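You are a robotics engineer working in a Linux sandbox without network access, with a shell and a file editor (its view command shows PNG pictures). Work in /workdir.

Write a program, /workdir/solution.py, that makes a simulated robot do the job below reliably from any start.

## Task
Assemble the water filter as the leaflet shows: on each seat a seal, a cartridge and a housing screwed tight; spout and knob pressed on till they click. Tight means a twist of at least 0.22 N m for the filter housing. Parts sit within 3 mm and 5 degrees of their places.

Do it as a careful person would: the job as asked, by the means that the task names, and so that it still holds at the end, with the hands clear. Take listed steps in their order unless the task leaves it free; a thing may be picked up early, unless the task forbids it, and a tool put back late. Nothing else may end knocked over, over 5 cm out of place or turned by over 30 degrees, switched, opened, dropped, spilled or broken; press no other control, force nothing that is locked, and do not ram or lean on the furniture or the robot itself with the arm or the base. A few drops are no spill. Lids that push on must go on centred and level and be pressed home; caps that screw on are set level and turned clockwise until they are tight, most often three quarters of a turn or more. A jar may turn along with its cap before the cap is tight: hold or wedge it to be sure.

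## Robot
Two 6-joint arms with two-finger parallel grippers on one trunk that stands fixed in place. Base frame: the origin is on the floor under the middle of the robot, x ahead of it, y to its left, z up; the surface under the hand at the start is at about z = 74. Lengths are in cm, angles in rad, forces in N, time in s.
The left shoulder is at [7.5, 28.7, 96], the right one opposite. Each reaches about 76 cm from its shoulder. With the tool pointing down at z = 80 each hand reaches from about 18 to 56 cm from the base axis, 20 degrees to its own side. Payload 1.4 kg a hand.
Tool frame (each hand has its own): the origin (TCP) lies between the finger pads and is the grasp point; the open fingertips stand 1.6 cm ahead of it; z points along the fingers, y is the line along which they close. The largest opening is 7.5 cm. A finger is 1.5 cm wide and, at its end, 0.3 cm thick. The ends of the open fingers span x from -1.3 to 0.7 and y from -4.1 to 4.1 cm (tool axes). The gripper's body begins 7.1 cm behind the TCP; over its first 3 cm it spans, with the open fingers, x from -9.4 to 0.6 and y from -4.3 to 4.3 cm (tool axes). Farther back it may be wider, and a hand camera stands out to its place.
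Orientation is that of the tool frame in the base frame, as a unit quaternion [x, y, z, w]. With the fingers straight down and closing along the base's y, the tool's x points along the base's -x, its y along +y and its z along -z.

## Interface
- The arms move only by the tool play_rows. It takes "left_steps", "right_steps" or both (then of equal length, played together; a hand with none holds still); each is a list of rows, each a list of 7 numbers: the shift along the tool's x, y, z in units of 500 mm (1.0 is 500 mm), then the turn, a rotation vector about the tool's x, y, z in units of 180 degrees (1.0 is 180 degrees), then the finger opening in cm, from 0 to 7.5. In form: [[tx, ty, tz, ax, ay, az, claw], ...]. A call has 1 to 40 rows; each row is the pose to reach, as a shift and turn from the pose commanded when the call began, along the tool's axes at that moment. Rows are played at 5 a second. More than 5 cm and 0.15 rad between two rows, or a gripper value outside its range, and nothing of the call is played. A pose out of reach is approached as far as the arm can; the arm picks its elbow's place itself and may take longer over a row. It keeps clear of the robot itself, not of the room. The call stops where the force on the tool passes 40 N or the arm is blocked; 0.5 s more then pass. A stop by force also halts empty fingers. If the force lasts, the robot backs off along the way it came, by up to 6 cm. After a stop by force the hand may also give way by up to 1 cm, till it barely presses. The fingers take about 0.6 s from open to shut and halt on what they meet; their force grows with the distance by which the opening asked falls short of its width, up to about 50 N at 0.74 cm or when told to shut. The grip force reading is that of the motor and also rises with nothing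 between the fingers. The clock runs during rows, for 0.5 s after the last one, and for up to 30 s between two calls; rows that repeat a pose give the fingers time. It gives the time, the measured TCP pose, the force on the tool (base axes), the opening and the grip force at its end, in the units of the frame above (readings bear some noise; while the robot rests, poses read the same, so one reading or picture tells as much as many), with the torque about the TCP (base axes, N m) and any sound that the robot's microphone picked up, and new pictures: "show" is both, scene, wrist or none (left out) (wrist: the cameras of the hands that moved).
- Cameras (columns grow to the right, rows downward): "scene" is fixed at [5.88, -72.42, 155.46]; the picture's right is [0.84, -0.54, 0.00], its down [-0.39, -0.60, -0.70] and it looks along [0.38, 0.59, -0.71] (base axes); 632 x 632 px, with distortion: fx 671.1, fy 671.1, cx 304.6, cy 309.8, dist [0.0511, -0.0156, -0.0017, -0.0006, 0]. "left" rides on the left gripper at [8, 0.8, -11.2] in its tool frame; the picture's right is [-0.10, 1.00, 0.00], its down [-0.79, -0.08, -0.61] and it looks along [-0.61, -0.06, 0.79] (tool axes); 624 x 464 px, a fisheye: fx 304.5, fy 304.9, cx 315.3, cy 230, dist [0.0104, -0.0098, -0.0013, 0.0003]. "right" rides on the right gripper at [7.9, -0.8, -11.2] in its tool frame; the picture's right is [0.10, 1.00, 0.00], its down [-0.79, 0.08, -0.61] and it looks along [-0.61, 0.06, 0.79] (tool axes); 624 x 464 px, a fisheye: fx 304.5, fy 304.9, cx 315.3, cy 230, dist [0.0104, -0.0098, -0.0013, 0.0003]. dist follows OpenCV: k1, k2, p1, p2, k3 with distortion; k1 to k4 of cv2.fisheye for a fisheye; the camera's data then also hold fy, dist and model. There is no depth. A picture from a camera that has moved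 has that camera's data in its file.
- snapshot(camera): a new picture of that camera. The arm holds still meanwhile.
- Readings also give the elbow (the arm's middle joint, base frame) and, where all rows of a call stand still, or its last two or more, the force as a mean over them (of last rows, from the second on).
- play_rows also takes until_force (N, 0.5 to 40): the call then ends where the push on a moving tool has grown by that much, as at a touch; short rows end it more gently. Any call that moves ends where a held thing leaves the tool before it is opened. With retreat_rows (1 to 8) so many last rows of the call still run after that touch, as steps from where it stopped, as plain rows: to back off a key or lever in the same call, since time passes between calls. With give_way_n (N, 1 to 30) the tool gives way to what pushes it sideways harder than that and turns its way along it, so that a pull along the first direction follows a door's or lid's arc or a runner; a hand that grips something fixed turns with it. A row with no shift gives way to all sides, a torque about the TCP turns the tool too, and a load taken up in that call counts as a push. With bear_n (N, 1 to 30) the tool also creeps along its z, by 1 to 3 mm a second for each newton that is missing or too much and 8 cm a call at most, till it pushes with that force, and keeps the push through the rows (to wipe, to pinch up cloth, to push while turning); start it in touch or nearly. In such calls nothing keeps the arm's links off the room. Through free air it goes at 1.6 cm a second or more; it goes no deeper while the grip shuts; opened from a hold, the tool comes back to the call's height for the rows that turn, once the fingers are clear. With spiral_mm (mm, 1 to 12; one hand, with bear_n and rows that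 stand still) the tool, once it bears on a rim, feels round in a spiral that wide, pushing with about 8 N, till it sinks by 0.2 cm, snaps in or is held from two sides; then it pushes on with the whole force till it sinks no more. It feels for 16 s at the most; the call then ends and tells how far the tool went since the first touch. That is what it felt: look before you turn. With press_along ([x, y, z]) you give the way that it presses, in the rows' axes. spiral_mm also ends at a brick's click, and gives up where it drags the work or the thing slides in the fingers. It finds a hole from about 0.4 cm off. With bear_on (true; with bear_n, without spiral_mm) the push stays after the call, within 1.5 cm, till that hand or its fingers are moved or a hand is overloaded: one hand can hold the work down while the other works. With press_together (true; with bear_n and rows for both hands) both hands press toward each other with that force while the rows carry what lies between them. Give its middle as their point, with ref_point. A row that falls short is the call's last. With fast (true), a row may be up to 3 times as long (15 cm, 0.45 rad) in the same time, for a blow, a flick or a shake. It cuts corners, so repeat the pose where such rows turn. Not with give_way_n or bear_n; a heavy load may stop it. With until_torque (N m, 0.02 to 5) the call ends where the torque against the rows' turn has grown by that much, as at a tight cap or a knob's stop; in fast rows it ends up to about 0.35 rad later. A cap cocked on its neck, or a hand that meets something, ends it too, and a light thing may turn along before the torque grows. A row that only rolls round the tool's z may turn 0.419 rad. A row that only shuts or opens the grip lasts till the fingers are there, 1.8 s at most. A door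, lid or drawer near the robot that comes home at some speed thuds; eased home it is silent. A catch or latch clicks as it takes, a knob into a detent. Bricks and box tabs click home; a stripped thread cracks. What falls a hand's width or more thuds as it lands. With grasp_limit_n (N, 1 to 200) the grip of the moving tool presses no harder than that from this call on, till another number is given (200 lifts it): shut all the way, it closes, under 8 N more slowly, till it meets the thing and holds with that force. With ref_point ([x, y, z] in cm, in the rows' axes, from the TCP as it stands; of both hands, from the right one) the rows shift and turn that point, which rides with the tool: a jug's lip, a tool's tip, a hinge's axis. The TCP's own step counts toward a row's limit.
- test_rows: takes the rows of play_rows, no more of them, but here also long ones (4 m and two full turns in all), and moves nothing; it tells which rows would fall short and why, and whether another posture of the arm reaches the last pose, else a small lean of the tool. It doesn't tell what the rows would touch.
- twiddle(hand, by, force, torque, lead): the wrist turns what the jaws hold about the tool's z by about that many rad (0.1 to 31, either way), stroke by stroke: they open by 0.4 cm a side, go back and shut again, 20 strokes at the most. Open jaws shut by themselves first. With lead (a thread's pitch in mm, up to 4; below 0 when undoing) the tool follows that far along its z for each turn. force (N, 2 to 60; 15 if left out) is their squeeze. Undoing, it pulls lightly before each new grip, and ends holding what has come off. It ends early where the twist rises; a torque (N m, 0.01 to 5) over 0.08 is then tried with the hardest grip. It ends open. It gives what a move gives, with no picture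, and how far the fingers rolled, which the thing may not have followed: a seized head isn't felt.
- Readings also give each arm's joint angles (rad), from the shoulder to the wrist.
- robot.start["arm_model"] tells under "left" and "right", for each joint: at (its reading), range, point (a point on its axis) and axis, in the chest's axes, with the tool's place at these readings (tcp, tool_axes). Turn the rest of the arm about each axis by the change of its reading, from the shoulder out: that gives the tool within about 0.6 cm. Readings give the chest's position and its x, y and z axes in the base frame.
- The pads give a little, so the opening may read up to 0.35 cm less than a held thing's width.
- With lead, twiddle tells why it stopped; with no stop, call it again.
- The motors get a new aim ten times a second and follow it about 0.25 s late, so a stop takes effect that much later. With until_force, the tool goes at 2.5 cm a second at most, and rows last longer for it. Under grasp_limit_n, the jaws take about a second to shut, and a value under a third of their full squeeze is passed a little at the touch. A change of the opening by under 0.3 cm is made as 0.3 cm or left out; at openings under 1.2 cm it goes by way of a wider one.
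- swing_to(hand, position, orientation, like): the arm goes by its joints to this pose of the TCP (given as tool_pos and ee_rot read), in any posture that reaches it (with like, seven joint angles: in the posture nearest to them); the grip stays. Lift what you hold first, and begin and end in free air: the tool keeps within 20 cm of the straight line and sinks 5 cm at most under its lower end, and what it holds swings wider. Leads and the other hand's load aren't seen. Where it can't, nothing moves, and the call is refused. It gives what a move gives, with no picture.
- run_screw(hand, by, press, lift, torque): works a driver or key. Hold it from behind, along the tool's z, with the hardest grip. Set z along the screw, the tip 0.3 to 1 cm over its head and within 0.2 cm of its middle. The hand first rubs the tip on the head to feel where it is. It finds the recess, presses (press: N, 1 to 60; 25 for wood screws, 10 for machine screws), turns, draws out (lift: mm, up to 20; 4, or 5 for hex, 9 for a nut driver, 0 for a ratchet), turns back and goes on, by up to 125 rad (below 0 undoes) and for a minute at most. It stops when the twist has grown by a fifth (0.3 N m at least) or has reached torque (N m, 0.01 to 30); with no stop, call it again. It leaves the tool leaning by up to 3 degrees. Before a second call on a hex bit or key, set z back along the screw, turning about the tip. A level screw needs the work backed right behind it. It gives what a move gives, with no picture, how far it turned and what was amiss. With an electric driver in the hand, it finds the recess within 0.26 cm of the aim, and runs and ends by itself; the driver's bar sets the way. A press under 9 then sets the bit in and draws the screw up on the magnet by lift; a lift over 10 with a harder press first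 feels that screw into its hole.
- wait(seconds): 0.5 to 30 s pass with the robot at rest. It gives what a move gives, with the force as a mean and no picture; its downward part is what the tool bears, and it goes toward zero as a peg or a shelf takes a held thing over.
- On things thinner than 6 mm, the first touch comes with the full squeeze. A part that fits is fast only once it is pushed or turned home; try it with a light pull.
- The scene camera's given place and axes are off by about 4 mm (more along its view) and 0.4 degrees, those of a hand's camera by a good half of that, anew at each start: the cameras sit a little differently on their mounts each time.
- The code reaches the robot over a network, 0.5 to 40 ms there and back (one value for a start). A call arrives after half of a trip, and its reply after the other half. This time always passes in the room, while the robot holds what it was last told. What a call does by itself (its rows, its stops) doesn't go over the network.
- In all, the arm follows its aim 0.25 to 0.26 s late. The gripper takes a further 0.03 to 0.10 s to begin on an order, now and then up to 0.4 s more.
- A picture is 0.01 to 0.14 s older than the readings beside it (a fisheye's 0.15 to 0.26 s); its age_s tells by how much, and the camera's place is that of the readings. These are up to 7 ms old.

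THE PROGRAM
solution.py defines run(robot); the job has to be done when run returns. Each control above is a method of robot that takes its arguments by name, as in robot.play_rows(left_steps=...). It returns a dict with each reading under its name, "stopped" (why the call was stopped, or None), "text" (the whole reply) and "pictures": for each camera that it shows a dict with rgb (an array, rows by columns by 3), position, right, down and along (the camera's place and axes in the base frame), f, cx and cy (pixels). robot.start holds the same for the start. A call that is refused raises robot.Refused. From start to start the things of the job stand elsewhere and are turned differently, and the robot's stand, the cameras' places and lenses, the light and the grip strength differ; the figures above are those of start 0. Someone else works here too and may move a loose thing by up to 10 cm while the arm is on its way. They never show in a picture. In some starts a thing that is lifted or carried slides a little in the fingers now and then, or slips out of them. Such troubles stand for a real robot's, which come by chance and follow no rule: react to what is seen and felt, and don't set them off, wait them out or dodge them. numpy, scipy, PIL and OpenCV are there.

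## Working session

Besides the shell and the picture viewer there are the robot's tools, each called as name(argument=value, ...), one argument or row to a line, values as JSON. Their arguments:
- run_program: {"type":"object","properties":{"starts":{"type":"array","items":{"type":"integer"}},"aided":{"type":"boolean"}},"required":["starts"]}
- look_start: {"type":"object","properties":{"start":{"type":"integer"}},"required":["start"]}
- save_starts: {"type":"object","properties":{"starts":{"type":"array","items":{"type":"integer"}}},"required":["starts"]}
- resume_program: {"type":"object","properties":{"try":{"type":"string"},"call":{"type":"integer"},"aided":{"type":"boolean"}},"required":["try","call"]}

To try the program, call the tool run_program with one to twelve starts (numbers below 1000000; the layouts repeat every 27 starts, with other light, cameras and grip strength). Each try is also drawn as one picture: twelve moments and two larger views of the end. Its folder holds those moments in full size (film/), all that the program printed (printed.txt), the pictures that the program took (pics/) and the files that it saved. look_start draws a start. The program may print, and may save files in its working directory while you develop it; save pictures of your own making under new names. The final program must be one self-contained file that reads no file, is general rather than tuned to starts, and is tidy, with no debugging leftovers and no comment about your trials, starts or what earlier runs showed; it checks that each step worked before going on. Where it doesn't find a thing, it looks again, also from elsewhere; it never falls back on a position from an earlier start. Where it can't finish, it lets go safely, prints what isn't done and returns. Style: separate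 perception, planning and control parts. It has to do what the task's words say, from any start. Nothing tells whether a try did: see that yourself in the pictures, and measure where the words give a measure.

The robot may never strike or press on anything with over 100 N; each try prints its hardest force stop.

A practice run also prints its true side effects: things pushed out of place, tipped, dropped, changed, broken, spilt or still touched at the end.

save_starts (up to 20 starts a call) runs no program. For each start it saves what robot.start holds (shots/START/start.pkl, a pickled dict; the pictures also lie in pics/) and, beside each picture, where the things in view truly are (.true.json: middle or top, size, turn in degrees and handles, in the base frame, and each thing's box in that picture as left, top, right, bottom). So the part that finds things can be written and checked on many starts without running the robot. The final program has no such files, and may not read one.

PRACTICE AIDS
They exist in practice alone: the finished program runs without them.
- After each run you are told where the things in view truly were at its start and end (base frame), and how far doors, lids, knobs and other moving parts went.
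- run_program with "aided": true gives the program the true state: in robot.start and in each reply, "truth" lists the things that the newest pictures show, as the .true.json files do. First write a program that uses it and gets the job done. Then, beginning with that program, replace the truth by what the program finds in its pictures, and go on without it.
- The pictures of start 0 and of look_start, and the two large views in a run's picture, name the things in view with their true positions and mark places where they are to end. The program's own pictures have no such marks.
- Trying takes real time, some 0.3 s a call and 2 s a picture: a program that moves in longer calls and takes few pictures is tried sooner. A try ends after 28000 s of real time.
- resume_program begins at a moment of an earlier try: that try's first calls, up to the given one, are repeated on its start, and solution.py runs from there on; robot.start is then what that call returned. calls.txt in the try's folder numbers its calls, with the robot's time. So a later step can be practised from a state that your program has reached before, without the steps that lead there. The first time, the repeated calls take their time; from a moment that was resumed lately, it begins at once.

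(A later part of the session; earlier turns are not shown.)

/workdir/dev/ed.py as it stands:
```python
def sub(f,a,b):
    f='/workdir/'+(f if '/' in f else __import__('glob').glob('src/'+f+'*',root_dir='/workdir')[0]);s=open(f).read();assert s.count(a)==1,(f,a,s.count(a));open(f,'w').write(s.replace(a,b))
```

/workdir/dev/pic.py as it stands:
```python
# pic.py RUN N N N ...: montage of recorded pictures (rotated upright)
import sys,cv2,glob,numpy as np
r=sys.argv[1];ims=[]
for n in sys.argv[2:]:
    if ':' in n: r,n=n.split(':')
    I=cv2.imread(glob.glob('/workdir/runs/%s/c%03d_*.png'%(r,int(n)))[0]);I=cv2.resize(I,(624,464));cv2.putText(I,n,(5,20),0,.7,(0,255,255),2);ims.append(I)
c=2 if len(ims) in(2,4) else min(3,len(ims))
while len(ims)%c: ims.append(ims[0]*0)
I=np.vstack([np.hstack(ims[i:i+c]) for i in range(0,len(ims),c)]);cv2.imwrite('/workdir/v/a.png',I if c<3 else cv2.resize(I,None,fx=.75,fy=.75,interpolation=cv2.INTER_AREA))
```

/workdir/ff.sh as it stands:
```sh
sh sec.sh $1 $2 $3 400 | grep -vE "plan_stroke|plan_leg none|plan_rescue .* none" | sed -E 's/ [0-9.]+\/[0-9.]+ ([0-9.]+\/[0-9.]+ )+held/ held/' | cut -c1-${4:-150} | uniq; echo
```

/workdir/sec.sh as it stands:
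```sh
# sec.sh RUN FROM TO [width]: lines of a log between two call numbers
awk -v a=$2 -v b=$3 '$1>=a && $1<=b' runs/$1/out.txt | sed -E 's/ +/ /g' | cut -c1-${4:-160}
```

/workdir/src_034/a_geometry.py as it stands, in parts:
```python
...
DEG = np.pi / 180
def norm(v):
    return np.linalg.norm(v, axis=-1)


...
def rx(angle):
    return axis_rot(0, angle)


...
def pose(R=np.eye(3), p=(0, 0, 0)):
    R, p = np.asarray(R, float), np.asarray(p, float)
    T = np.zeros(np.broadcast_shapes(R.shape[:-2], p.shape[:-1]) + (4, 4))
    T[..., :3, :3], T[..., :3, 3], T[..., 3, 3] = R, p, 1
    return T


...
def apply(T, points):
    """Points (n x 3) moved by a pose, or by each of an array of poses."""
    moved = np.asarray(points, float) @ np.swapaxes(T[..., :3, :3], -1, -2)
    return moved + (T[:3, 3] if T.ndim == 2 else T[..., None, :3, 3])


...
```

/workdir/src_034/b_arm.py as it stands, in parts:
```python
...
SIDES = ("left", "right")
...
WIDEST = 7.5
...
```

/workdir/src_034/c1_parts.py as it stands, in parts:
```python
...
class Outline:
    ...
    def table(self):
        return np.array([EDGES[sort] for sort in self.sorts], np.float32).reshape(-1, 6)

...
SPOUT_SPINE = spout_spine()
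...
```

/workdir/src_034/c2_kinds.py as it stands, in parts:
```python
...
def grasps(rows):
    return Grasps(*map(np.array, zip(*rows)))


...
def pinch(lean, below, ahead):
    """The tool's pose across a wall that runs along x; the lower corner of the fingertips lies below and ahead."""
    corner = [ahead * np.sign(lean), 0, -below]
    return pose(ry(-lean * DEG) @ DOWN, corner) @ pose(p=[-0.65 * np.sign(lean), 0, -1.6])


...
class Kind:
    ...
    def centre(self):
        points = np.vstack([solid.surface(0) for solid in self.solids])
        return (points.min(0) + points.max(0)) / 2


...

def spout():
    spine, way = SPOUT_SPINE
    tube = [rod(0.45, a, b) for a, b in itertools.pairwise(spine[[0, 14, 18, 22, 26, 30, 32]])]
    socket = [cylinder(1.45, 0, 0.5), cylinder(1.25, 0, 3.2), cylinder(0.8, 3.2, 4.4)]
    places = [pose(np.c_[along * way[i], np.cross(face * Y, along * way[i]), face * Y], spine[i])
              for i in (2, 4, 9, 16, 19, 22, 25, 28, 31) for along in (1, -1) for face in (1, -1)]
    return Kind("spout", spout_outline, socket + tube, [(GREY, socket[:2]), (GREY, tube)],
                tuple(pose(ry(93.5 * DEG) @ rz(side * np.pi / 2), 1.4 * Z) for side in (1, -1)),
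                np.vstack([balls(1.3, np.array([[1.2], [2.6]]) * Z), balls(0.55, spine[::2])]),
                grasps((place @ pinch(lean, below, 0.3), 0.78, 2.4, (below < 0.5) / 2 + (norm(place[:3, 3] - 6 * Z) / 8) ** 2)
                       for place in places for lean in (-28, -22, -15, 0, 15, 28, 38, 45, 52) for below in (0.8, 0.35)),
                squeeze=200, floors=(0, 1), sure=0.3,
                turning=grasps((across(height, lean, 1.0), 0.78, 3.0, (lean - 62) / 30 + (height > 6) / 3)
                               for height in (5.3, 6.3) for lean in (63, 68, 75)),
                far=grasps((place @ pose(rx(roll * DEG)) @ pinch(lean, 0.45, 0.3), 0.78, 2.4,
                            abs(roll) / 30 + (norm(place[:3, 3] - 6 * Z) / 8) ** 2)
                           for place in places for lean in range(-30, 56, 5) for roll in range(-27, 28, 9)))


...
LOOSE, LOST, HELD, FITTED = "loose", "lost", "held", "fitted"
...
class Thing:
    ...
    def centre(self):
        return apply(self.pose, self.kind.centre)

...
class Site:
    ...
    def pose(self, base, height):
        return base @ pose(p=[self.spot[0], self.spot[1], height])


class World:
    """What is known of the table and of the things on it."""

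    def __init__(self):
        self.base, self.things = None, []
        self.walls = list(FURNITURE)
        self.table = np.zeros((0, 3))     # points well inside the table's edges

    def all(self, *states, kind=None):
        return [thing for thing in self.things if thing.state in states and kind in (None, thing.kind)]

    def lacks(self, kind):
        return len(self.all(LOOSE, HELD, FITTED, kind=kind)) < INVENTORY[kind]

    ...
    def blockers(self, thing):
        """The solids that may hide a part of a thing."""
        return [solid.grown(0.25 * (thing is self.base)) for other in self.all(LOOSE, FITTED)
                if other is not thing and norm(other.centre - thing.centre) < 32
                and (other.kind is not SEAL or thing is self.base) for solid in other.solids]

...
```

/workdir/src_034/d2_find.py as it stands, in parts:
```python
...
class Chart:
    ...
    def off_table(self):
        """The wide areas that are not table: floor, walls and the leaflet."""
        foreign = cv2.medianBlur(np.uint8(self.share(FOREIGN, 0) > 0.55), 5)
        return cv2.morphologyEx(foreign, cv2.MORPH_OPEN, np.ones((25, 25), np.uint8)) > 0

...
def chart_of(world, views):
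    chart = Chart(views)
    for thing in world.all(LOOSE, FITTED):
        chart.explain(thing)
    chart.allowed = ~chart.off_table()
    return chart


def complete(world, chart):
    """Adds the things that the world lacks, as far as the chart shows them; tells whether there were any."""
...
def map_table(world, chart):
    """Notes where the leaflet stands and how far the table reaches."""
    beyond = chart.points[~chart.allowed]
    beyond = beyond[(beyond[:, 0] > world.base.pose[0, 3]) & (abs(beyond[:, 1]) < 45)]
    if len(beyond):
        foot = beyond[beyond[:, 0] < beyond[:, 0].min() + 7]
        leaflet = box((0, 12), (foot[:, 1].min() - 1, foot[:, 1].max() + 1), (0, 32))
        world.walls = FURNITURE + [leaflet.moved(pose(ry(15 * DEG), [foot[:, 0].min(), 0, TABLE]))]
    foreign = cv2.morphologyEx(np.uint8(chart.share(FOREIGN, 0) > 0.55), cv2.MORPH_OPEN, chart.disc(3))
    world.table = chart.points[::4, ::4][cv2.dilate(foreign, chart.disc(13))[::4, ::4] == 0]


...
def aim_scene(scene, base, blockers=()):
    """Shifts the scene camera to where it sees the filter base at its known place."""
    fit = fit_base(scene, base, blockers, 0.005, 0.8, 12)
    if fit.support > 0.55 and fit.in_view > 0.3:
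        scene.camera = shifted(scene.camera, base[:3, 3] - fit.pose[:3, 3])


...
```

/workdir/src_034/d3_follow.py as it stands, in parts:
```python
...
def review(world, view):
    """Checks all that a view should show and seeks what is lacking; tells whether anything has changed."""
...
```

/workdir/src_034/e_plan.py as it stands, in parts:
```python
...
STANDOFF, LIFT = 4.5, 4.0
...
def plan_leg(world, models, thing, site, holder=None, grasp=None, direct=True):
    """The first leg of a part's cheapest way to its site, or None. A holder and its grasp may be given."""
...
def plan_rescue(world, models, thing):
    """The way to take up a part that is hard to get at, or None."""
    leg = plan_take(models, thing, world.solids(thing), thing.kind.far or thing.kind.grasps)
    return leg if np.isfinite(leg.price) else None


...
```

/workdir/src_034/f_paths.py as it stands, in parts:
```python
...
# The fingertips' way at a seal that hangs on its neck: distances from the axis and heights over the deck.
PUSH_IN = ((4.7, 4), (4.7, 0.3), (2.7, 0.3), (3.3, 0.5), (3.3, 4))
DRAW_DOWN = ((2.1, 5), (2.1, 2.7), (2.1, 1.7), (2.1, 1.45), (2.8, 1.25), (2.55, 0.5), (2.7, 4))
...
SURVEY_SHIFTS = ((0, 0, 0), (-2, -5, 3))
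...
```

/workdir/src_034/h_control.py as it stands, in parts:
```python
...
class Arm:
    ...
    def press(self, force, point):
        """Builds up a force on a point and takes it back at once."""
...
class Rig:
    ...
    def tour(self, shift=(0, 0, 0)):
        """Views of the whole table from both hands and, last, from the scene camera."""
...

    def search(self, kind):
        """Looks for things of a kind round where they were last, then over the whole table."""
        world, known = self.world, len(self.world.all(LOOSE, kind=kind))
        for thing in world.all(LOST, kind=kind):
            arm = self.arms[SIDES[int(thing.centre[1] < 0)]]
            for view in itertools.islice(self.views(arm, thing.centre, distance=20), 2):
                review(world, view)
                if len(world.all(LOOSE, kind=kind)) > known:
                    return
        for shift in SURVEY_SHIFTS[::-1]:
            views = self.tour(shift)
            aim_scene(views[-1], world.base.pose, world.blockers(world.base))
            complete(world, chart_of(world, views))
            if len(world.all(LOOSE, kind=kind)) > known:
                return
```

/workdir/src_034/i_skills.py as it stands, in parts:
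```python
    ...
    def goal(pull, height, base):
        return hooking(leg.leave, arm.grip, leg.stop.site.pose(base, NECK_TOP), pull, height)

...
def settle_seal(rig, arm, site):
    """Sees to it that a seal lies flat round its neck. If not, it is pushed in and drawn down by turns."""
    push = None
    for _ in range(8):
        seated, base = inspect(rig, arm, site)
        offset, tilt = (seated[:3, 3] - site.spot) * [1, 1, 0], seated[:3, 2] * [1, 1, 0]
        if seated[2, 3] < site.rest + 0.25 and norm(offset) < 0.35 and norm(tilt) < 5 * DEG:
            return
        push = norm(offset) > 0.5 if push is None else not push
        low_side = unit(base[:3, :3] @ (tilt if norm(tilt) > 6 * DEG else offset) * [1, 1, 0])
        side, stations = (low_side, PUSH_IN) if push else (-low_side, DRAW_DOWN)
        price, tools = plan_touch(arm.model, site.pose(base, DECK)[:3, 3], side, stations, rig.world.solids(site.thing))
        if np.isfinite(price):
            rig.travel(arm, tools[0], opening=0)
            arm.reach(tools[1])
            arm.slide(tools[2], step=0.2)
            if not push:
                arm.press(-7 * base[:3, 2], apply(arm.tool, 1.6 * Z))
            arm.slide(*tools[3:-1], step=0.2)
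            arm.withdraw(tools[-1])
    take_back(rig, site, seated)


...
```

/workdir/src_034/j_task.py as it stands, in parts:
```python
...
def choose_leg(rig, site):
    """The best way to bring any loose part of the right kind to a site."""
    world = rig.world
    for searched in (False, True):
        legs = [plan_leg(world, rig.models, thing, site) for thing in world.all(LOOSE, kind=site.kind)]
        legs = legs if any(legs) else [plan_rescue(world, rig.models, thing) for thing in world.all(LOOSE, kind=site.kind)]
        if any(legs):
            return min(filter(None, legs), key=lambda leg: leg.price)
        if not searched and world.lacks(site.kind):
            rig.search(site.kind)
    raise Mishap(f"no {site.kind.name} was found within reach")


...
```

```bash
cd /workdir && cat src/e_plan.py | sed -n '1,245p'
```

```text
# ======================================================================================
# Planning: grasps, and the way of a part to its site
# ======================================================================================

def finger_balls():
    """Balls that fill one finger: centre, radius and the room that each should have."""
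    rows = []
    for z, near, far, thick, count in ((1.45, 0.5, -0.5, 0.3, 3), (0.7, 0.55, -1.1, 0.42, 3), (0, 0.6, -1.6, 0.55, 4),
                                       (-0.7, 0.65, -2.0, 0.65, 4), (-1.4, 0.65, -2.4, 0.75, 4),
                                       (-2.4, 0.6, -3.1, 1.15, 4), (-3.6, 0.5, -4.1, 1.6, 4),
                                       (-4.8, 0.3, -5.6, 2.0, 4), (-6, 0.1, -7.8, 2.4, 5)):
        rows += [[x, 0.08 + thick / 2, z, thick / 2, 0.4 + 0.1 * (1.45 - z)] for x in np.linspace(near, far, count)]
    return np.array(rows)


FINGER = finger_balls()
PALM = np.vstack([balls(1.6, box_corners((-7.8, -4.4, -0.9), (-3, 0, 3), (-8.6,))),
                  balls(3.3, box_corners((-4.4,), (0,), (-12, -16))),
                  balls(1.0, box_corners((0, 2.2, 4.4, 6.6), (0,), (-12.4,)))])
CAMERA = balls(0.65, box_corners((-0.5, 0.5), (-0.5, 0.5), (-0.3, -1.55)))
LINKS = ((2, balls(4.0, np.linspace([6, 0, 6], [20, 0, 6], 3))), (3, balls(4.5, 0 * X)), (4, balls(3.8, [0 * X, 5 * X])))
NO_LOAD = np.zeros((0, 4))
STANDOFF, LIFT = 4.5, 4.0
RELAY = 2.0       # the price of setting a part down and taking it anew


def backed(tool, distance=STANDOFF):
    return tool @ pose(p=-distance * Z)


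def arm_balls(model, q, opening, load=NO_LOAD):
    """Centres of the balls that fill an arm at each of many postures, their radii and the room they want."""
    frames = model.frames(q)
    half = np.broadcast_to(opening, q.shape[:-1])[..., None, None] / 2
    fingers = [apply(frames[-1], (FINGER[:, :3] + half * Y) * [1, side, 1]) for side in (1, -1)]
    others = [(frames[-1], np.vstack([PALM, load])), (frames[-1] @ model.mount, CAMERA)]
    others += [(frames[j], link) for j, link in LINKS]
    radii = np.concatenate([FINGER[:, 3]] * 2 + [link[:, 3] for _, link in others])
    room = np.r_[FINGER[:, 4], FINGER[:, 4], np.full(len(radii) - 2 * len(FINGER), 1.6)]
    return np.concatenate(fingers + [apply(T, link[:, :3]) for T, link in others], -2), radii, room


def reach_price(model, poses):
    """What it costs to work near the arm's limits; the last axis but two lists poses that go together."""
    q, margin = model.solve(poses)
    folded = ((q[..., 3] > -22 * DEG) & (abs(q[..., 5]) > 80 * DEG)).any(-1)      # the wrist follows poorly there
    return np.where(margin.min(-1) > 0.06, (np.maximum(0.3 - margin.min(-1), 0) / 0.22) ** 2 + 1.5 * folded, np.inf)


def room_price(model, poses, opening, solids, slack=0.0):
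    """What it costs to work close to other things."""
    points, radii, room = arm_balls(model, model.solve(poses)[0], opening[:, None])
    share = np.minimum((clearance(points, radii, solids, 1.6) + slack) / room, 1)
    worst = share.min((-1, -2))
    return np.where(worst > 0.1, 2 * (1 - worst) ** 2 + (1 - share[:, 0]).sum(-1) / 20, np.inf)


def work_prices(model, tools, opening, prices, solids, stations, slack=0.0):
    """Adds the prices of reach and of room for tool poses; `stations` gives the poses that go with each."""
    prices = np.array(np.broadcast_to(prices, tools.shape[:-2]), float)
    opening = np.broadcast_to(opening, prices.shape)
    open_ = np.isfinite(prices)
    prices[open_] += reach_price(model, stations(tools[open_]))
    if solids is not None:
        which = np.argwhere(np.isfinite(prices))
        for batch in np.array_split(which, 1 + len(which) // 150):
            at = tuple(batch.T)
            prices[at] += room_price(model, stations(tools[at]), opening[at], solids, slack)
    return prices


@dataclass(eq=False)
class Stop:
    """Poses in which a part may be taken or left, the price of each, and how far it is lifted there."""
    poses: np.ndarray
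    price: object = 0.0
    lift: float = LIFT
    slack: float = 0.0        # by this much the fingers may crowd their surround
    site: Site = None

    def passes(self, tools):
        """The poses that a grasp passes: at the part, backed off from it and lifted with it."""
        return np.stack([tools, backed(tools, 1.2), backed(tools), shifted(tools, self.lift / 2 * Z),
                         shifted(tools, self.lift * Z)], -3)

    def rate(self, model, kind, grasps, solids):
        """For each grasp the best tool pose here and its price. Without solids only the reach counts."""
        poses = (self.poses[:, None] @ pose(ROUND)).reshape(-1, 4, 4) if kind.round else self.poses
        holds = grasps.poses
        if self.site and kind is SEAL:
            holds = np.array([hooking(hold, inv(hold), pose(), 0, 0.3) for hold in holds])
        tools = poses @ holds[:, None]
        askew, dip, camera_on_top = abs(tools[..., 2, 1]), -tools[..., 2, 2], tools[..., 2, 0] > 0.2
        prices = np.where((dip > -0.02) & (askew < 0.65), self.price + grasps.price[:, None] + 1.5 * askew ** 2, np.inf)
        if self.site:
            out_of_sight = angle_between(inv(grasps.poses @ model.mount)[:, None, :3, 3], Z) > 38 * DEG
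            prices = np.where(camera_on_top | out_of_sight, np.inf, prices + 9 * np.maximum(0.6 - dip, 0))
        prices = work_prices(model, tools, grasps.opening[:, None], prices, solids, self.passes, self.slack)
        best = np.arange(len(tools)), prices.argmin(1)
        return tools[best], prices[best]


def site_stop(world, site):
    if site.kind is SEAL:
        return Stop(site.pose(world.base.pose, NECK_TOP)[None], lift=2.5, slack=0.2, site=site)
    T, lift = site.pose(world.base.pose, site.rest), site.entry - site.rest + 1.5
    if site.kind.round:
        return Stop(T[None], lift=lift, site=site)
    yaw = heading(T[:3, 0]) + np.radians(np.arange(-180, 180, 10))
    swivel = abs(wrap(yaw) - heading(T[:3, 0]))
    prices = np.where(abs(wrap(yaw)) < 140 * DEG, 0.3 * swivel, np.inf)
    return Stop(pose(rz(yaw), T[:3, 3]), prices, lift, site=site)


def spare_spots(world, solids, count=16):
    """Well spread points of the table with room round them, near enough to one of the arms."""
    points = world.table[(world.table[:, 0] > 27) & (norm(abs(world.table[:, :2]) - [6, 29]) < 56)]
    room = np.min([clearance(points + height * Z, 0, solids[len(FURNITURE):], 12) for height in (1, 6)], 0)
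    spots = []
    while len(spots) < count and room.max(initial=0) > 4.5:
        best = np.argmax(room - 0.06 * abs(points[:, 1]))
        if room[best] > 4.5:
            spots.append(points[best])
        room[norm(points - points[best]) < 7] = 0
    return spots


def table_stops(world, kind, solids, may_lie, raised=0.0):
    """All the ways in which a part may be left on the table; the fingers may need it raised a little."""
    stops = []
    for spot, rest in itertools.product(spare_spots(world, solids), kind.rests):
        standing = rest[2, 2] > 0.9
        rest = shifted(rest, (raised + 0.45 * (kind in (SEAL, SPOUT))) * Z - apply(rest, kind.centre) * [1, 1, 0])
        for T in pose(ROUND[:1] if standing else ROUND[::2], spot) @ rest:
            room = clearance(apply(T, kind.balls[:, :3]), kind.balls[:, 3], solids[1:], 4).min()
            if room > 1.5 and (standing or may_lie):
                price = 0.2 * (4 - room) + 0.6 * (not standing) + 2 * (kind is SEAL)
                stops.append(Stop(T[None], price, slack=0.1))
    return stops


@dataclass
class Leg:
    """One carry: who takes the part how, and where it goes."""
    price: float
    side: str
    thing: Thing
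    width: float
    opening: float
    take: np.ndarray          # the tool's poses
    leave: np.ndarray
    lift: float
    stop: Stop


def cheapest_route(costs):
    """From costs by arm, stop and grasp: the price and the legs (arm, grasp, from, to) from stop 0 to stop 1."""
    value = np.full(costs.shape[1], np.inf)
    value[1] = 0
    for _ in range(4):
        leave = costs + value[:, None]
        take = costs + leave.min(1)[:, None]
        value[2:] = take.min((0, 2))[2:] + RELAY
    legs, here = [], 0
    while here != 1 and len(legs) < 4:
        arm, grasp = np.unravel_index(take[:, here].argmin(), take[:, here].shape)
        legs.append((arm, grasp, here, leave[arm, :, grasp].argmin()))
        here = legs[-1][-1]
    return take[:, 0].min(), legs


def plan_leg(world, models, thing, site, holder=None, grasp=None, direct=True):
    """The first leg of a part's cheapest way to its site, or None. A holder and its grasp may be given."""
    kind, solids = thing.kind, world.solids(thing)
    grasps = kind.grasps if holder is None else grasp + kind.grasps
    goal = site_stop(world, site)
    lift = goal.lift + 1 if norm((thing.pose - site.pose(world.base.pose, 0))[:2, 3]) < 2 else LIFT
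    stops = [Stop(thing.pose[None], lift=lift, slack=0.2), goal]
    rated, exact = {}, set()

    def costs():
        for a, s in itertools.product(range(2), range(len(stops))):
            if (a, s) not in rated:
                rated[a, s] = stops[s].rate(models[SIDES[a]], kind, grasps, None)
        table = np.array([[rated[a, s][1] for s in range(len(stops))] for a in range(2)])
        if holder is not None:
            table[:, 0], table[SIDES.index(holder), 0, 0] = np.inf, 0
            table[SIDES.index(holder), 1, 0] += 0 if direct else 20
        return table

    while True:
        price, legs = cheapest_route(costs())
        rough = {(a, s) for a, _, *ends in legs for s in ends} - exact
        if np.isfinite(price) and rough:
            for a, s in rough:
                rated[a, s] = stops[s].rate(models[SIDES[a]], kind, grasps, solids)
            exact |= rough
        elif price > RELAY + 0.5 and len(stops) == 2 and (spare := table_stops(world, kind, solids, kind in (HOUSING, SPOUT))):
            stops += spare
        elif np.isfinite(price):
            a, g, _, s = legs[0]
            return Leg(price, SIDES[a], thing, grasps.width[g], grasps.opening[g], rated[a, 0][0][g], rated[a, s][0][g],
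                       lift, stops[s])
        else:
            return None


def plan_take(models, thing, solids, grasps):
    """The best way to take a part up, wherever it is to go; its price may be infinite."""
    legs = []
    for side, model in models.items():
        tools, prices = Stop(thing.pose[None], slack=0.2).rate(model, thing.kind, grasps, solids)
        g = prices.argmin()
        legs.append(Leg(prices[g], side, thing, grasps.width[g], grasps.opening[g], tools[g], None, LIFT, None))
    return min(legs, key=lambda leg: leg.price)


def plan_rescue(world, models, thing):
    """The way to take up a part that is hard to get at, or None."""
    leg = plan_take(models, thing, world.solids(thing), thing.kind.far or thing.kind.grasps)
    return leg if np.isfinite(leg.price) else None


def hemmed_in(world, models, thing):
    """Whether a part is out of the usual reach, or would be much harder to take once the filter has grown."""
    now, later = [plan_take(models, thing, world.solids(thing) + more, thing.kind.grasps).price
                  for more in ([], world.coming(thing.kind))]
    return np.isinf(later) or later > now + 1.5


def plan_rest(world, models, side, thing, grasp):
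    """The leg that takes a held part to a free place on the table where it is easy to take again."""
    kind, solids = thing.kind, world.solids(thing) + world.coming(thing.kind)
    for raised in (0, 0.5, 1.1, 2):
        legs = []
        for stop in table_stops(world, kind, solids, True, raised):
            (tool,), (price,) = stop.rate(models[side], kind, grasp, solids)
            if np.isfinite(price):
                legs.append(Leg(price, side, thing, grasp.width[0], grasp.opening[0], None, tool, LIFT, stop))
        if legs:
            return min(sorted(legs, key=lambda leg: leg.price)[:8], key=lambda leg: leg.price + min(
                plan_take(models, Thing(kind, leg.leave @ inv(grasp.poses[0])), solids, kind.grasps).price, 20))
    raise Mishap(f"there is no place to leave the {kind.name}")
```

```bash
cd /workdir && cat > /tmp/e.py <<'E'
exec(open('/workdir/dev/ed.py').read())
sub('c2_','''        self.table = np.zeros((0, 3))     # points well inside the table's edges
''','''        self.table = np.zeros((0, 3))     # points well inside the table's edges
        self.on_table = True              # for each cell of a chart, whether a thing can lie there
''')
sub('d2_','''    chart.allowed = ~chart.off_table()
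    return chart''','''    chart.allowed = world.on_table & ~chart.off_table()
    return chart''')
sub('d2_','''    beyond = chart.points[~chart.allowed]
''','''    world.on_table, beyond = chart.allowed, chart.points[~chart.allowed]
''')
sub('h_','''    def search(self, kind):
        """Looks for things of a kind round where they were last, then over the whole table."""
        world, known = self.world, len(self.world.all(LOOSE, kind=kind))
        for thing in world.all(LOST, kind=kind):
            arm = self.arms[SIDES[int(thing.centre[1] < 0)]]
            for view in itertools.islice(self.views(arm, thing.centre, distance=20), 2):
                review(world, view)
                if len(world.all(LOOSE, kind=kind)) > known:
                    return
        for shift in SURVEY_SHIFTS[::-1]:
            views = self.tour(shift)
            aim_scene(views[-1], world.base.pose, world.blockers(world.base))
            complete(world, chart_of(world, views))
            if len(world.all(LOOSE, kind=kind)) > known:
                return''','''    def sweeps(self, places):
        """Sets of views: round each of some places, then over the whole table."""
        for place in places:
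            with contextlib.suppress(Mishap):
                yield list(self.views(self.arms[SIDES[int(place[1] < 0)]], place, opening=WIDEST, distance=20))
        for shift in SURVEY_SHIFTS[::-1]:
            views = self.tour(shift)
            aim_scene(views[-1], self.world.base.pose, self.world.blockers(self.world.base))
            yield views

    def search(self, kind):
        """Looks for things of a kind, with empty hands, till one is found."""
        world, known = self.world, len(self.world.all(LOOSE, kind=kind))
        for views in self.sweeps([thing.centre for thing in world.all(LOST, kind=kind)]):
            complete(world, chart_of(world, views))
            if len(world.all(LOOSE, kind=kind)) > known:
                return''')
sub('j_','''    """The best way to bring any loose part of the right kind to a site."""
    world = rig.world
    for searched in (False, True):
        legs = [plan_leg(world, rig.models, thing, site) for thing in world.all(LOOSE, kind=site.kind)]
        legs = legs if any(legs) else [plan_rescue(world, rig.models, thing) for thing in world.all(LOOSE, kind=site.kind)]
        if any(legs):
            return min(filter(None, legs), key=lambda leg: leg.price)
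        if not searched and world.lacks(site.kind):
            rig.search(site.kind)
''','''    """The best way to bring a loose part of the right kind to a site. One that lies on the site goes first."""
    world = rig.world
    for searched in (False, True):
        things = world.all(LOOSE, kind=site.kind)
        things = [thing for thing in things if site.bears(world.base.pose, thing)] or things
        legs = [plan_leg(world, rig.models, thing, site) for thing in things]
        legs = legs if any(legs) else [plan_rescue(world, rig.models, thing) for thing in things]
        if any(legs):
            return min(filter(None, legs), key=lambda leg: leg.price)
        if not searched:
            for thing in things:        # it may not lie as it seemed to
                thing.state = LOST
            rig.search(site.kind)
''')
sub('c2_','''        return base @ pose(p=[self.spot[0], self.spot[1], height])
''','''        return base @ pose(p=[self.spot[0], self.spot[1], height])

    def bears(self, base, thing):
        """Whether a thing lies on the site, however badly."""
        return norm((thing.pose - self.pose(base, 0))[:2, 3]) < 3
''')
sub('e_','''    lift = goal.lift + 1 if norm((thing.pose - site.pose(world.base.pose, 0))[:2, 3]) < 2 else LIFT
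''','''    lift = goal.lift + 1 if site.bears(world.base.pose, thing) else LIFT
''')
sub('f_','PUSH_IN = ((4.7, 4), (4.7, 0.3), (2.7, 0.3), (3.3, 0.5), (3.3, 4))','PUSH_IN = ((4.7, 4), (4.7, 0.1), (3.0, 0.1), (3.5, 0.5), (3.5, 4))')
sub('i_','''        push = norm(offset) > 0.5 if push is None else not push
''','''        push = norm(offset) > 0.3 if push is None else not push
''')
sub('i_','''            if not push:
                arm.press(-7 * base[:3, 2], apply(arm.tool, 1.6 * Z))
''','''            arm.press(-4 * side - base[:3, 2] if push else -7 * base[:3, 2], apply(arm.tool, 1.6 * Z))
''')
sub('c2_','''                grasps((place @ pinch(lean, below, 0.3), 0.78, 2.4, (below < 0.5) / 2 + (norm(place[:3, 3] - 6 * Z) / 8) ** 2)
                       for place in places for lean in (-28, -22, -15, 0, 15, 28, 38, 45, 52) for below in (0.8, 0.35)),
''','''                pinches(places, (0,), leans, (0.8, 0.35)) + pinches(places[:12], (-24, 24), leans, (0.8,)),
''')
sub('c2_','''                far=grasps((place @ pose(rx(roll * DEG)) @ pinch(lean, 0.45, 0.3), 0.78, 2.4,
                            abs(roll) / 30 + (norm(place[:3, 3] - 6 * Z) / 8) ** 2)
                           for place in places for lean in range(-30, 56, 5) for roll in range(-27, 28, 9)))
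''','''                far=pinches(places, range(-27, 28, 9), range(-30, 56, 5), (0.45,)))
''')
sub('c2_','''def spout():
    spine, way = SPOUT_SPINE
''','''def pinches(places, rolls, leans, depths):
    """Grasps of the spout's tube; the best are deep, square and near its socket."""
    return grasps((place @ pose(rx(roll * DEG)) @ pinch(lean, below, 0.3), 0.78, 2.4,
                   (below < 0.5) + abs(roll) / 60 + (norm(place[:3, 3] - 6 * Z) / 8) ** 2)
                  for place, roll, lean, below in itertools.product(places, rolls, leans, depths))


def spout():
    (spine, way), leans = SPOUT_SPINE, (-28, -22, -15, 0, 15, 28, 38, 45, 52)
''')
E
python3 /tmp/e.py; sed -n 1,30p src/a_geometry.py
```

```text
"""Assembles the water filter: three seals, three cartridges, three housings, knob and spout.

The program has five parts: geometry, models (parts and arms), perception, planning and control,
followed by the task that ties them together. Lengths are in cm, angles in rad, forces in N.
"""
import itertools
from dataclasses import dataclass
from functools import cached_property, partial

import cv2
import numpy as np
from scipy.ndimage import gaussian_filter1d
from scipy.spatial.transform import Rotation

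cv2.setNumThreads(1)


class Mishap(Exception):
    """Something did not go as planned; the step may be tried again."""


class BadGrip(Mishap):
    """The part has to be set down and taken anew before the step is tried again."""


# ======================================================================================
# Geometry
# ======================================================================================

X, Y, Z = np.eye(3)
```

```bash
cd /workdir && sh ff.sh 034_start110 333 420 150 | grep -v "fit_held\|follow" | awk 'NR<14 || !/sight_base/' | head -60; grep -n "out of reach\|OUT OF" -B6 -A3 runs/034_start110/out.txt | cut -c1-170 | head -30
```

```text
333 add spout [29.06 -28.11 74.8] | T [29.8 -28.7 75.] tilt 94 yaw -172 
333 review CHANGED [] 
333 plan_leg right 2.1 [29.06 -28.11 74.8] lean33 o2.4 -> site lean62 
337 triangulate loose [29.05 -28.81 75.13] tilt 96.5 roll 3.4 0.97/0.00 0.75/0.00 | T [29.8 -28.7 75.] tilt 94 yaw -172 
337 plan_leg right 2.1 [29.05 -28.81 75.13] lean34 o2.4 -> site lean62 
337 pick_up t1090
340 shut w0.78 of 0.78 
341 plan_leg right 2.1 [28.81 -28.28 78.8] lean34 o2.4 -> site lean61 
342 sight_base [0.05 -0.12 0.23] 0.5 held at [13.89 -9.22 12.3] tilt [-1. 31.] | T [11.2 -5.2 10.8] tilt 30 yaw -176 
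342 put_on t1110
343 sight_base [-0.07 0.07 -0.2] 0.0 0.93/0.09 held at [13.47 2.36 7.15] tilt [0. 0.] | T [11. 2.8 6.7] tilt 2 yaw 171 
344 sight_base [-0.02 0.01 -0.06] 0.1 1.00/0.09 held at [13.55 2.21 6.15] tilt [0. -0.] | T [11.2 2.6 5.7] tilt 3 yaw 171 
348 sight_base [0.03 -0.09 0.03] 0.1 0.91/0.12 held at [13.15 1.83 5.92] tilt [-0. 0.] | T [10.8 2.3 5.5] tilt 2 yaw 171 
389 MISHAP the spout does not go on
390 plan_leg right 5.3 [45.46 -15.89 88.66] lean61 o2.4 -> [27.87 -31.09 76.23] lean31 
391 set_down t1222
393 let_go lag [-0.26 -0.15 0.21]
395 plan_leg right 2.1 [28. -28. 75.36] lean31 o2.4 -> site lean62 
398 triangulate loose [27.53 -28.47 75.17] tilt 93.7 roll 2.2 0.97/0.00 0.61/0.00 | T [28.5 -28.3 75.] tilt 94 yaw 121 
398 plan_leg right 2.1 [27.53 -28.47 75.17] lean31 o2.4 -> site lean62 
398 pick_up t1250
401 shut w0.78 of 0.78 
402 plan_leg right 2.1 [27.59 -28.29 78.86] lean31 o2.4 -> site lean62 
403 put_on t1268
415 let_go lag [0.08 0.01 0.43]
417 -- press_home t1301

206-171 fit_seated [-0.02 0.02 3.55] tilt [0. 0.] yaw 0 0.71/1.00 0.71/1.00 0.72/1.00 | T [-2.7 0. 3.65] tilt 0 yaw -123 
207-171 ===== housing on seat 1 t521 cpu22
208-171 plan_leg right 3.5 [61.06 -34.82 76.61] lean21 o7.4 -> [34.64 -36.9 77.09] lean14 
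209-171 plan_leg right 1.3 [24.8 -22.59 76.59] lean40 o7.4 -> site lean52 
210-172 pick_up t527
211-172  follow housing [-0.34 0.25 0.27] 0.95/1.00  
212:173  !!   OUT OF REACH
213:173  MISHAP the right arm stopped: out of reach
214-173 plan_leg right 3.5 [61.06 -34.82 76.61] lean21 o7.4 -> [32.64 -36.9 77.09] lean14 
215-173 plan_leg right 1.8 [24.46 -22.34 76.87] lean40 o6.4 -> site lean52 
216-175 pick_up t535
```

```bash
cd /workdir && sed -i 's/^import itertools$/import contextlib\nimport itertools/' src/a_geometry.py && sh sec.sh 034_start110 341 389 170 | grep -v "plan_" | cut -c1-150 | awk 'NR<30 || NR%3==0' | head -50; python3 dev/pic.py 034_start110 341 344 348 356
```

```text
341 fit_held [-0.25 -0.03 -0.13] 0.0 0.80/0.28 w0.78 
342 fit_held [0.02 -0.01 0.01] 0.0 0.64/0.28 w0.78 
342 sight_base [0.05 -0.12 0.23] 0.5 0.96/0.68 0.97/0.51 held at [13.89 -9.22 12.3] tilt [-1. 31.] | T [11.2 -5.2 10.8] tilt 30 yaw -176 
342 sight_base [0.05 -0.12 0.23] 0.5 0.96/0.68 0.97/0.51 held at [13.89 -9.22 12.3] tilt [-1. 31.] | T [11.2 -5.2 10.8] tilt 30 yaw -176 
342 put_on t1110
343 fit_held [0.02 -0.01 0.01] 0.0 0.52/0.28 w0.78 
343 fit_held [0. -0.01 0.] 0.0 0.48/0.28 w0.78 
343 sight_base [-0.07 0.07 -0.2] 0.0 0.93/0.09 held at [13.47 2.36 7.15] tilt [0. 0.] | T [11. 2.8 6.7] tilt 2 yaw 171 
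344 fit_held [-0.01 0.01 -0.] 0.0 0.56/0.28 w0.78 
344 sight_base [-0.02 0.01 -0.06] 0.1 1.00/0.09 held at [13.55 2.21 6.15] tilt [0. -0.] | T [11.2 2.6 5.7] tilt 3 yaw 171 
348 fit_held [0.01 0.05 0.] 0.0 0.68/0.28 w0.78 
348 sight_base [0.03 -0.09 0.03] 0.1 0.91/0.12 held at [13.15 1.83 5.92] tilt [-0. 0.] | T [10.8 2.3 5.5] tilt 2 yaw 171 
351 fit_held [0. 0.03 0.] 0.0 0.68/0.28 w0.78 
351 sight_base [0.03 0.02 0.05] 0.1 1.00/0.11 held at [13.98 2.1 6.07] tilt [0. 0.] | T [11.6 2.5 5.6] tilt 2 yaw 171 
355 fit_held [-0.01 0.03 -0.01] 0.0 0.72/0.28 w0.78 
355 sight_base [-0.01 0.03 -0.05] 0.0 0.92/0.09 held at [13.34 2.5 5.99] tilt [-0. -0.] | T [11. 2.9 5.5] tilt 2 yaw 171 
358 fit_held [0.01 0.01 0.01] 0.0 0.72/0.28 w0.78 
358 sight_base [0.03 0.08 -0.] 0.0 0.94/0.12 held at [13.83 1.46 6.14] tilt [0. -0.] | T [11.5 1.9 5.7] tilt 2 yaw 171 
362 fit_held [0.01 0. 0.] 0.0 0.68/0.28 w0.78 
362 sight_base [0.01 -0.04 0.01] 0.0 0.91/0.12 held at [13.3 1.6 6.01] tilt [0. -0.] | T [11. 2. 5.6] tilt 3 yaw 171 
368 fit_held [-0.03 0.01 -0.02] 0.0 0.68/0.28 w0.78 
368 sight_base [-0.12 0.05 0.07] 0.1 0.95/0.13 held at [14.13 1.59 5.88] tilt [-0. 0.] | T [11.8 1.9 5.5] tilt 2 yaw 171 
371 fit_held [0.03 -0. 0.02] 0.0 0.68/0.28 w0.78 
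371 sight_base [-0.01 0.04 -0.06] 0.0 0.93/0.10 held at [13.17 2.5 6.18] tilt [0. -0.] | T [10.9 2.8 5.8] tilt 2 yaw 171 
372 fit_held [-0. -0. -0.] 0.0 0.64/0.28 w0.78 
372 sight_base [-0.01 -0.1 0.03] 0.1 0.96/0.09 held at [12.92 2.43 6.09] tilt [0. -0.] | T [10.6 2.7 5.7] tilt 2 yaw 171 
376 fit_held [-0. -0.01 -0.] 0.0 0.80/0.28 w0.78 
376 sight_base [0.02 0.03 0.01] 0.0 1.00/0.10 held at [13.72 2.4 6.04] tilt [-0. 0.] | T [11.4 2.7 5.6] tilt 2 yaw 171 
377 fit_held [-0.02 0.01 -0.01] 0.0 0.76/0.28 w0.78 
377 sight_base [0.01 0.02 -0.02] 0.1 1.00/0.11 held at [13.93 2.67 5.88] tilt [-0. 0.] | T [11.6 3. 5.5] tilt 2 yaw 171 
382 fit_held [0.01 0.01 0.] 0.0 0.68/0.28 w0.78 
386 sight_base [0.01 0. 0.01] 0.1 1.00/0.11 held at [14.23 2.2 6.09] tilt [0. 0.] | T [11.9 2.5 5.7] tilt 2 yaw 171 Traceback (most recent call last):
  File "/workdir/dev/pic.py", line 6, in <module>
    I=cv2.imread(glob.glob('/workdir/runs/%s/c%03d_*.png'%(r,int(n)))[0]);I=cv2.resize(I,(624,464));cv2.putText(I,n,(5,20),0,.7,(0,255,255),2);ims.append(I)
                 ~~~~~~~~~~~~~~~~~~~~~~~~~~~~~~~~~~~~~~~~~~~~~~~~~~~~^^^
IndexError: list index out of range
```

View /workdir/v/a.png

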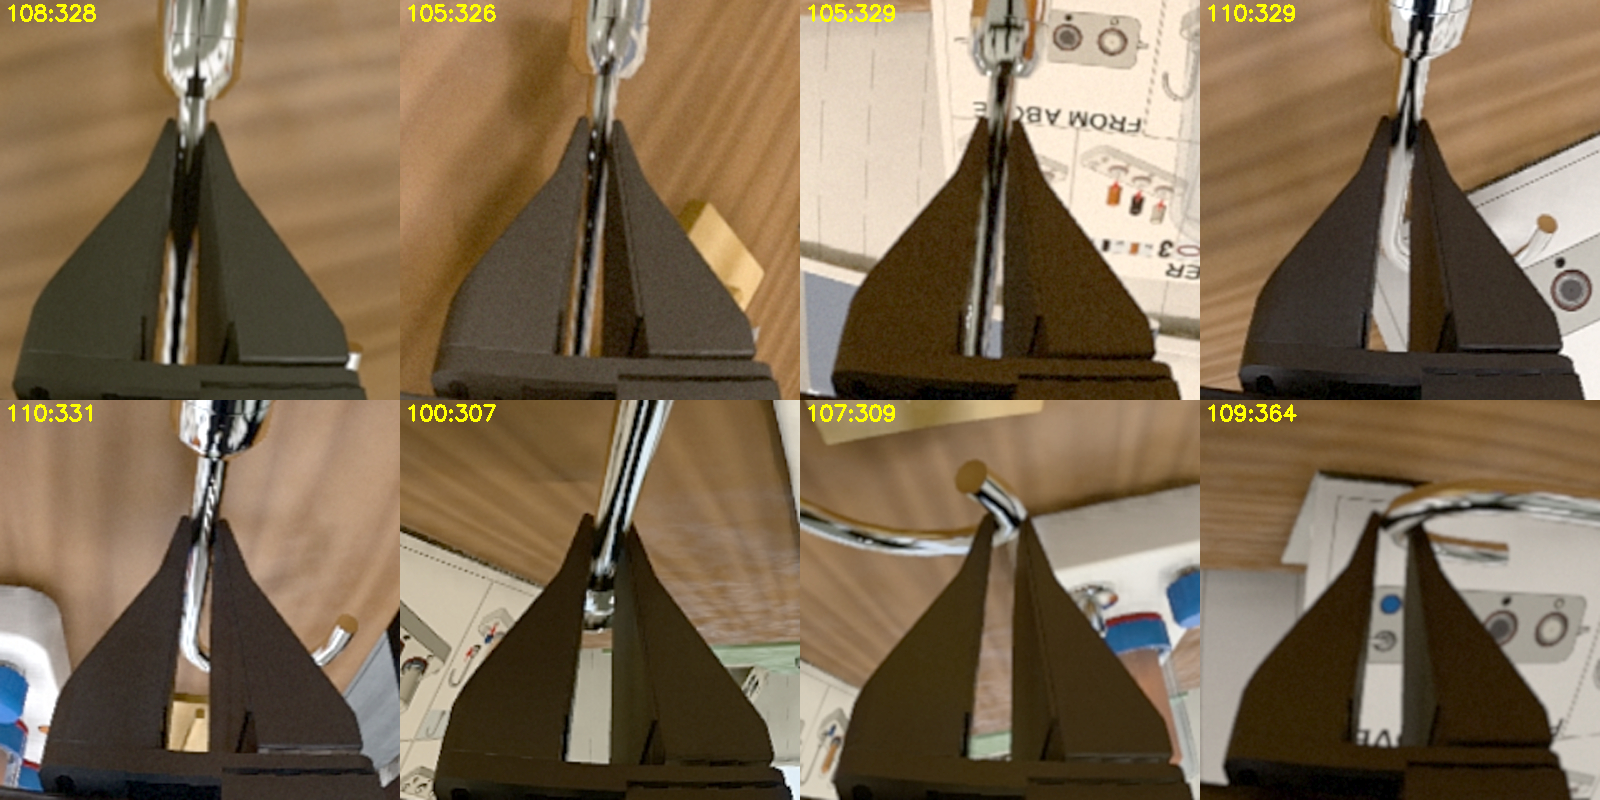

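```bash
cd /workdir && grep -n "MISHAP" runs/034_start10[0-3]/out.txt runs/034_start10[679]/out.txt runs/034_start111/out.txt | cut -c1-120; n=$(grep "does not click" runs/034_start101/out.txt | head -1 | cut -c1-3); sh ff.sh 034_start101 $((n-22)) 500 150 | grep -v "fit_held\|follow" | head -70
```

```text
runs/034_start101/out.txt:178:125  MISHAP the housing is not where it was
runs/034_start101/out.txt:431:377 MISHAP the spout does not click
runs/034_start101/out.txt:449:391 MISHAP the spout does not click
runs/034_start102/out.txt:358:347  MISHAP the knob does not go on
runs/034_start103/out.txt:155:110  MISHAP the filter base has moved
runs/034_start106/out.txt:138:107  MISHAP the black cartridge is not where it was
runs/034_start106/out.txt:145:108 MISHAP no black cartridge was found within reach
runs/034_start106/out.txt:150:108 MISHAP no black cartridge was found within reach
runs/034_start106/out.txt:155:108 MISHAP no black cartridge was found within reach
runs/034_start106/out.txt:160:108 MISHAP no black cartridge was found within reach
runs/034_start106/out.txt:165:108 MISHAP no black cartridge was found within reach
runs/034_start106/out.txt:170:108 MISHAP no black cartridge was found within reach
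runs/034_start111/out.txt:144:120  MISHAP the white cartridge is not where it was
356 sight_base [-0.04 0.17 0.16] 0.1 1.00/0.68 1.00/0.51 
357 sight_base [-0. -0.08 0.03] 0.1 1.00/0.13 1.00/0.09 
358 sight_base [-0.08 -0.02 -0.03] 0.2 1.00/0.37 1.00/0.29 
358 hook_heading 73.5 expected 74.7 0.46/0.00 0.41/0.00 0.47/0.00 | T [14.12 4.4 3.8] tilt 0 yaw 73 
359 begin_stroke t1161
360 sight_base [-0.23 0.05 -0.08] 0.2 0.84/0.43 
362 shut w0.79 of 0.78 
363 let_go lag [0.03 -0.12 -0.01]
367 sight_base [-0.03 0.02 0.21] 0.3 0.65/0.39 1.00/0.28 
368 sight_base [-0.06 -0.13 -0.04] 0.1 0.86/0.16 1.00/0.12 
369 sight_base [0.02 0.14 0.12] 0.1 0.98/0.84 0.98/0.62 
369 hook_heading 1.2 expected 0.0 0.47/0.00 0.52/0.00 0.39/0.00 | T [15.99 1.99 3.8] tilt 0 yaw 0 
370 begin_stroke t1202
371 sight_base [-0.11 -0.03 -0.07] 0.2 0.89/0.22 
373 shut w0.79 of 0.78 
375 press 22 N clicks 1 
376 !! stopped in row 13 (right hand): the arm was blocked; the commanded pose is now the measure OUT OF REACH
376 press 28 N clicks 1 
377 !! stopped in row 12 (right hand): the arm was blocked; the commanded pose is now the measure OUT OF REACH
377 press 34 N clicks 1 
377 MISHAP the spout does not click
377 let_go lag [0. 0. 0.]
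379 -- press_home t1230
381 sight_base [0.06 0.08 0.17] 0.2 0.62/0.39 1.00/0.29 
382 sight_base [0.12 -0.37 -0.38] 0.1 0.97/0.17 0.92/0.13 
383 sight_base [-0.06 0.27 0.18] 0.2 0.96/0.82 0.96/0.61 
383 hook_heading -1.5 expected -0.0 0.44/0.00 0.49/0.00 0.35/0.00 | T [15.99 1.99 3.8] tilt 0 yaw 0 
384 begin_stroke t1252
385 sight_base [-0.2 -0.04 -0.08] 0.1 0.95/0.20 
387 shut w0.79 of 0.78 
389 press 22 N clicks 1 
390 !! stopped in row 13 (right hand): the arm was blocked; the commanded pose is now the measure OUT OF REACH
390 press 28 N clicks 1 
391 !! stopped in row 12 (right hand): the arm was blocked; the commanded pose is now the measure OUT OF REACH
391 press 34 N clicks 1 
391 MISHAP the spout does not click
391 let_go lag [0. 0. 0.]
393 -- press_home t1280
396 sight_base [-0.39 -0.07 0.18] 0.7 0.60/0.50 0.98/0.65 0.97/0.48 
397 sight_base [-0.53 -0.28 0.22] 0.6 0.99/0.38 0.99/0.29 
398 sight_base [-0.34 -0.03 0.23] 0.9 0.95/0.58 0.94/0.43 
398 hook_heading 1.8 expected 0.0 0.57/0.00 0.47/0.00 0.49/0.00 | T [15.97 2.09 3.8] tilt 0 yaw 0 
399 begin_stroke t1309
400 sight_base [0.03 -0.07 0.08] 0.1 0.91/0.16 
402 shut w0.79 of 0.78 
404 !! snap 
404 press 22 N clicks 1 
404 let_go lag [-0.04 0.01 -0.15]
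407 end t1334 cpu54
```

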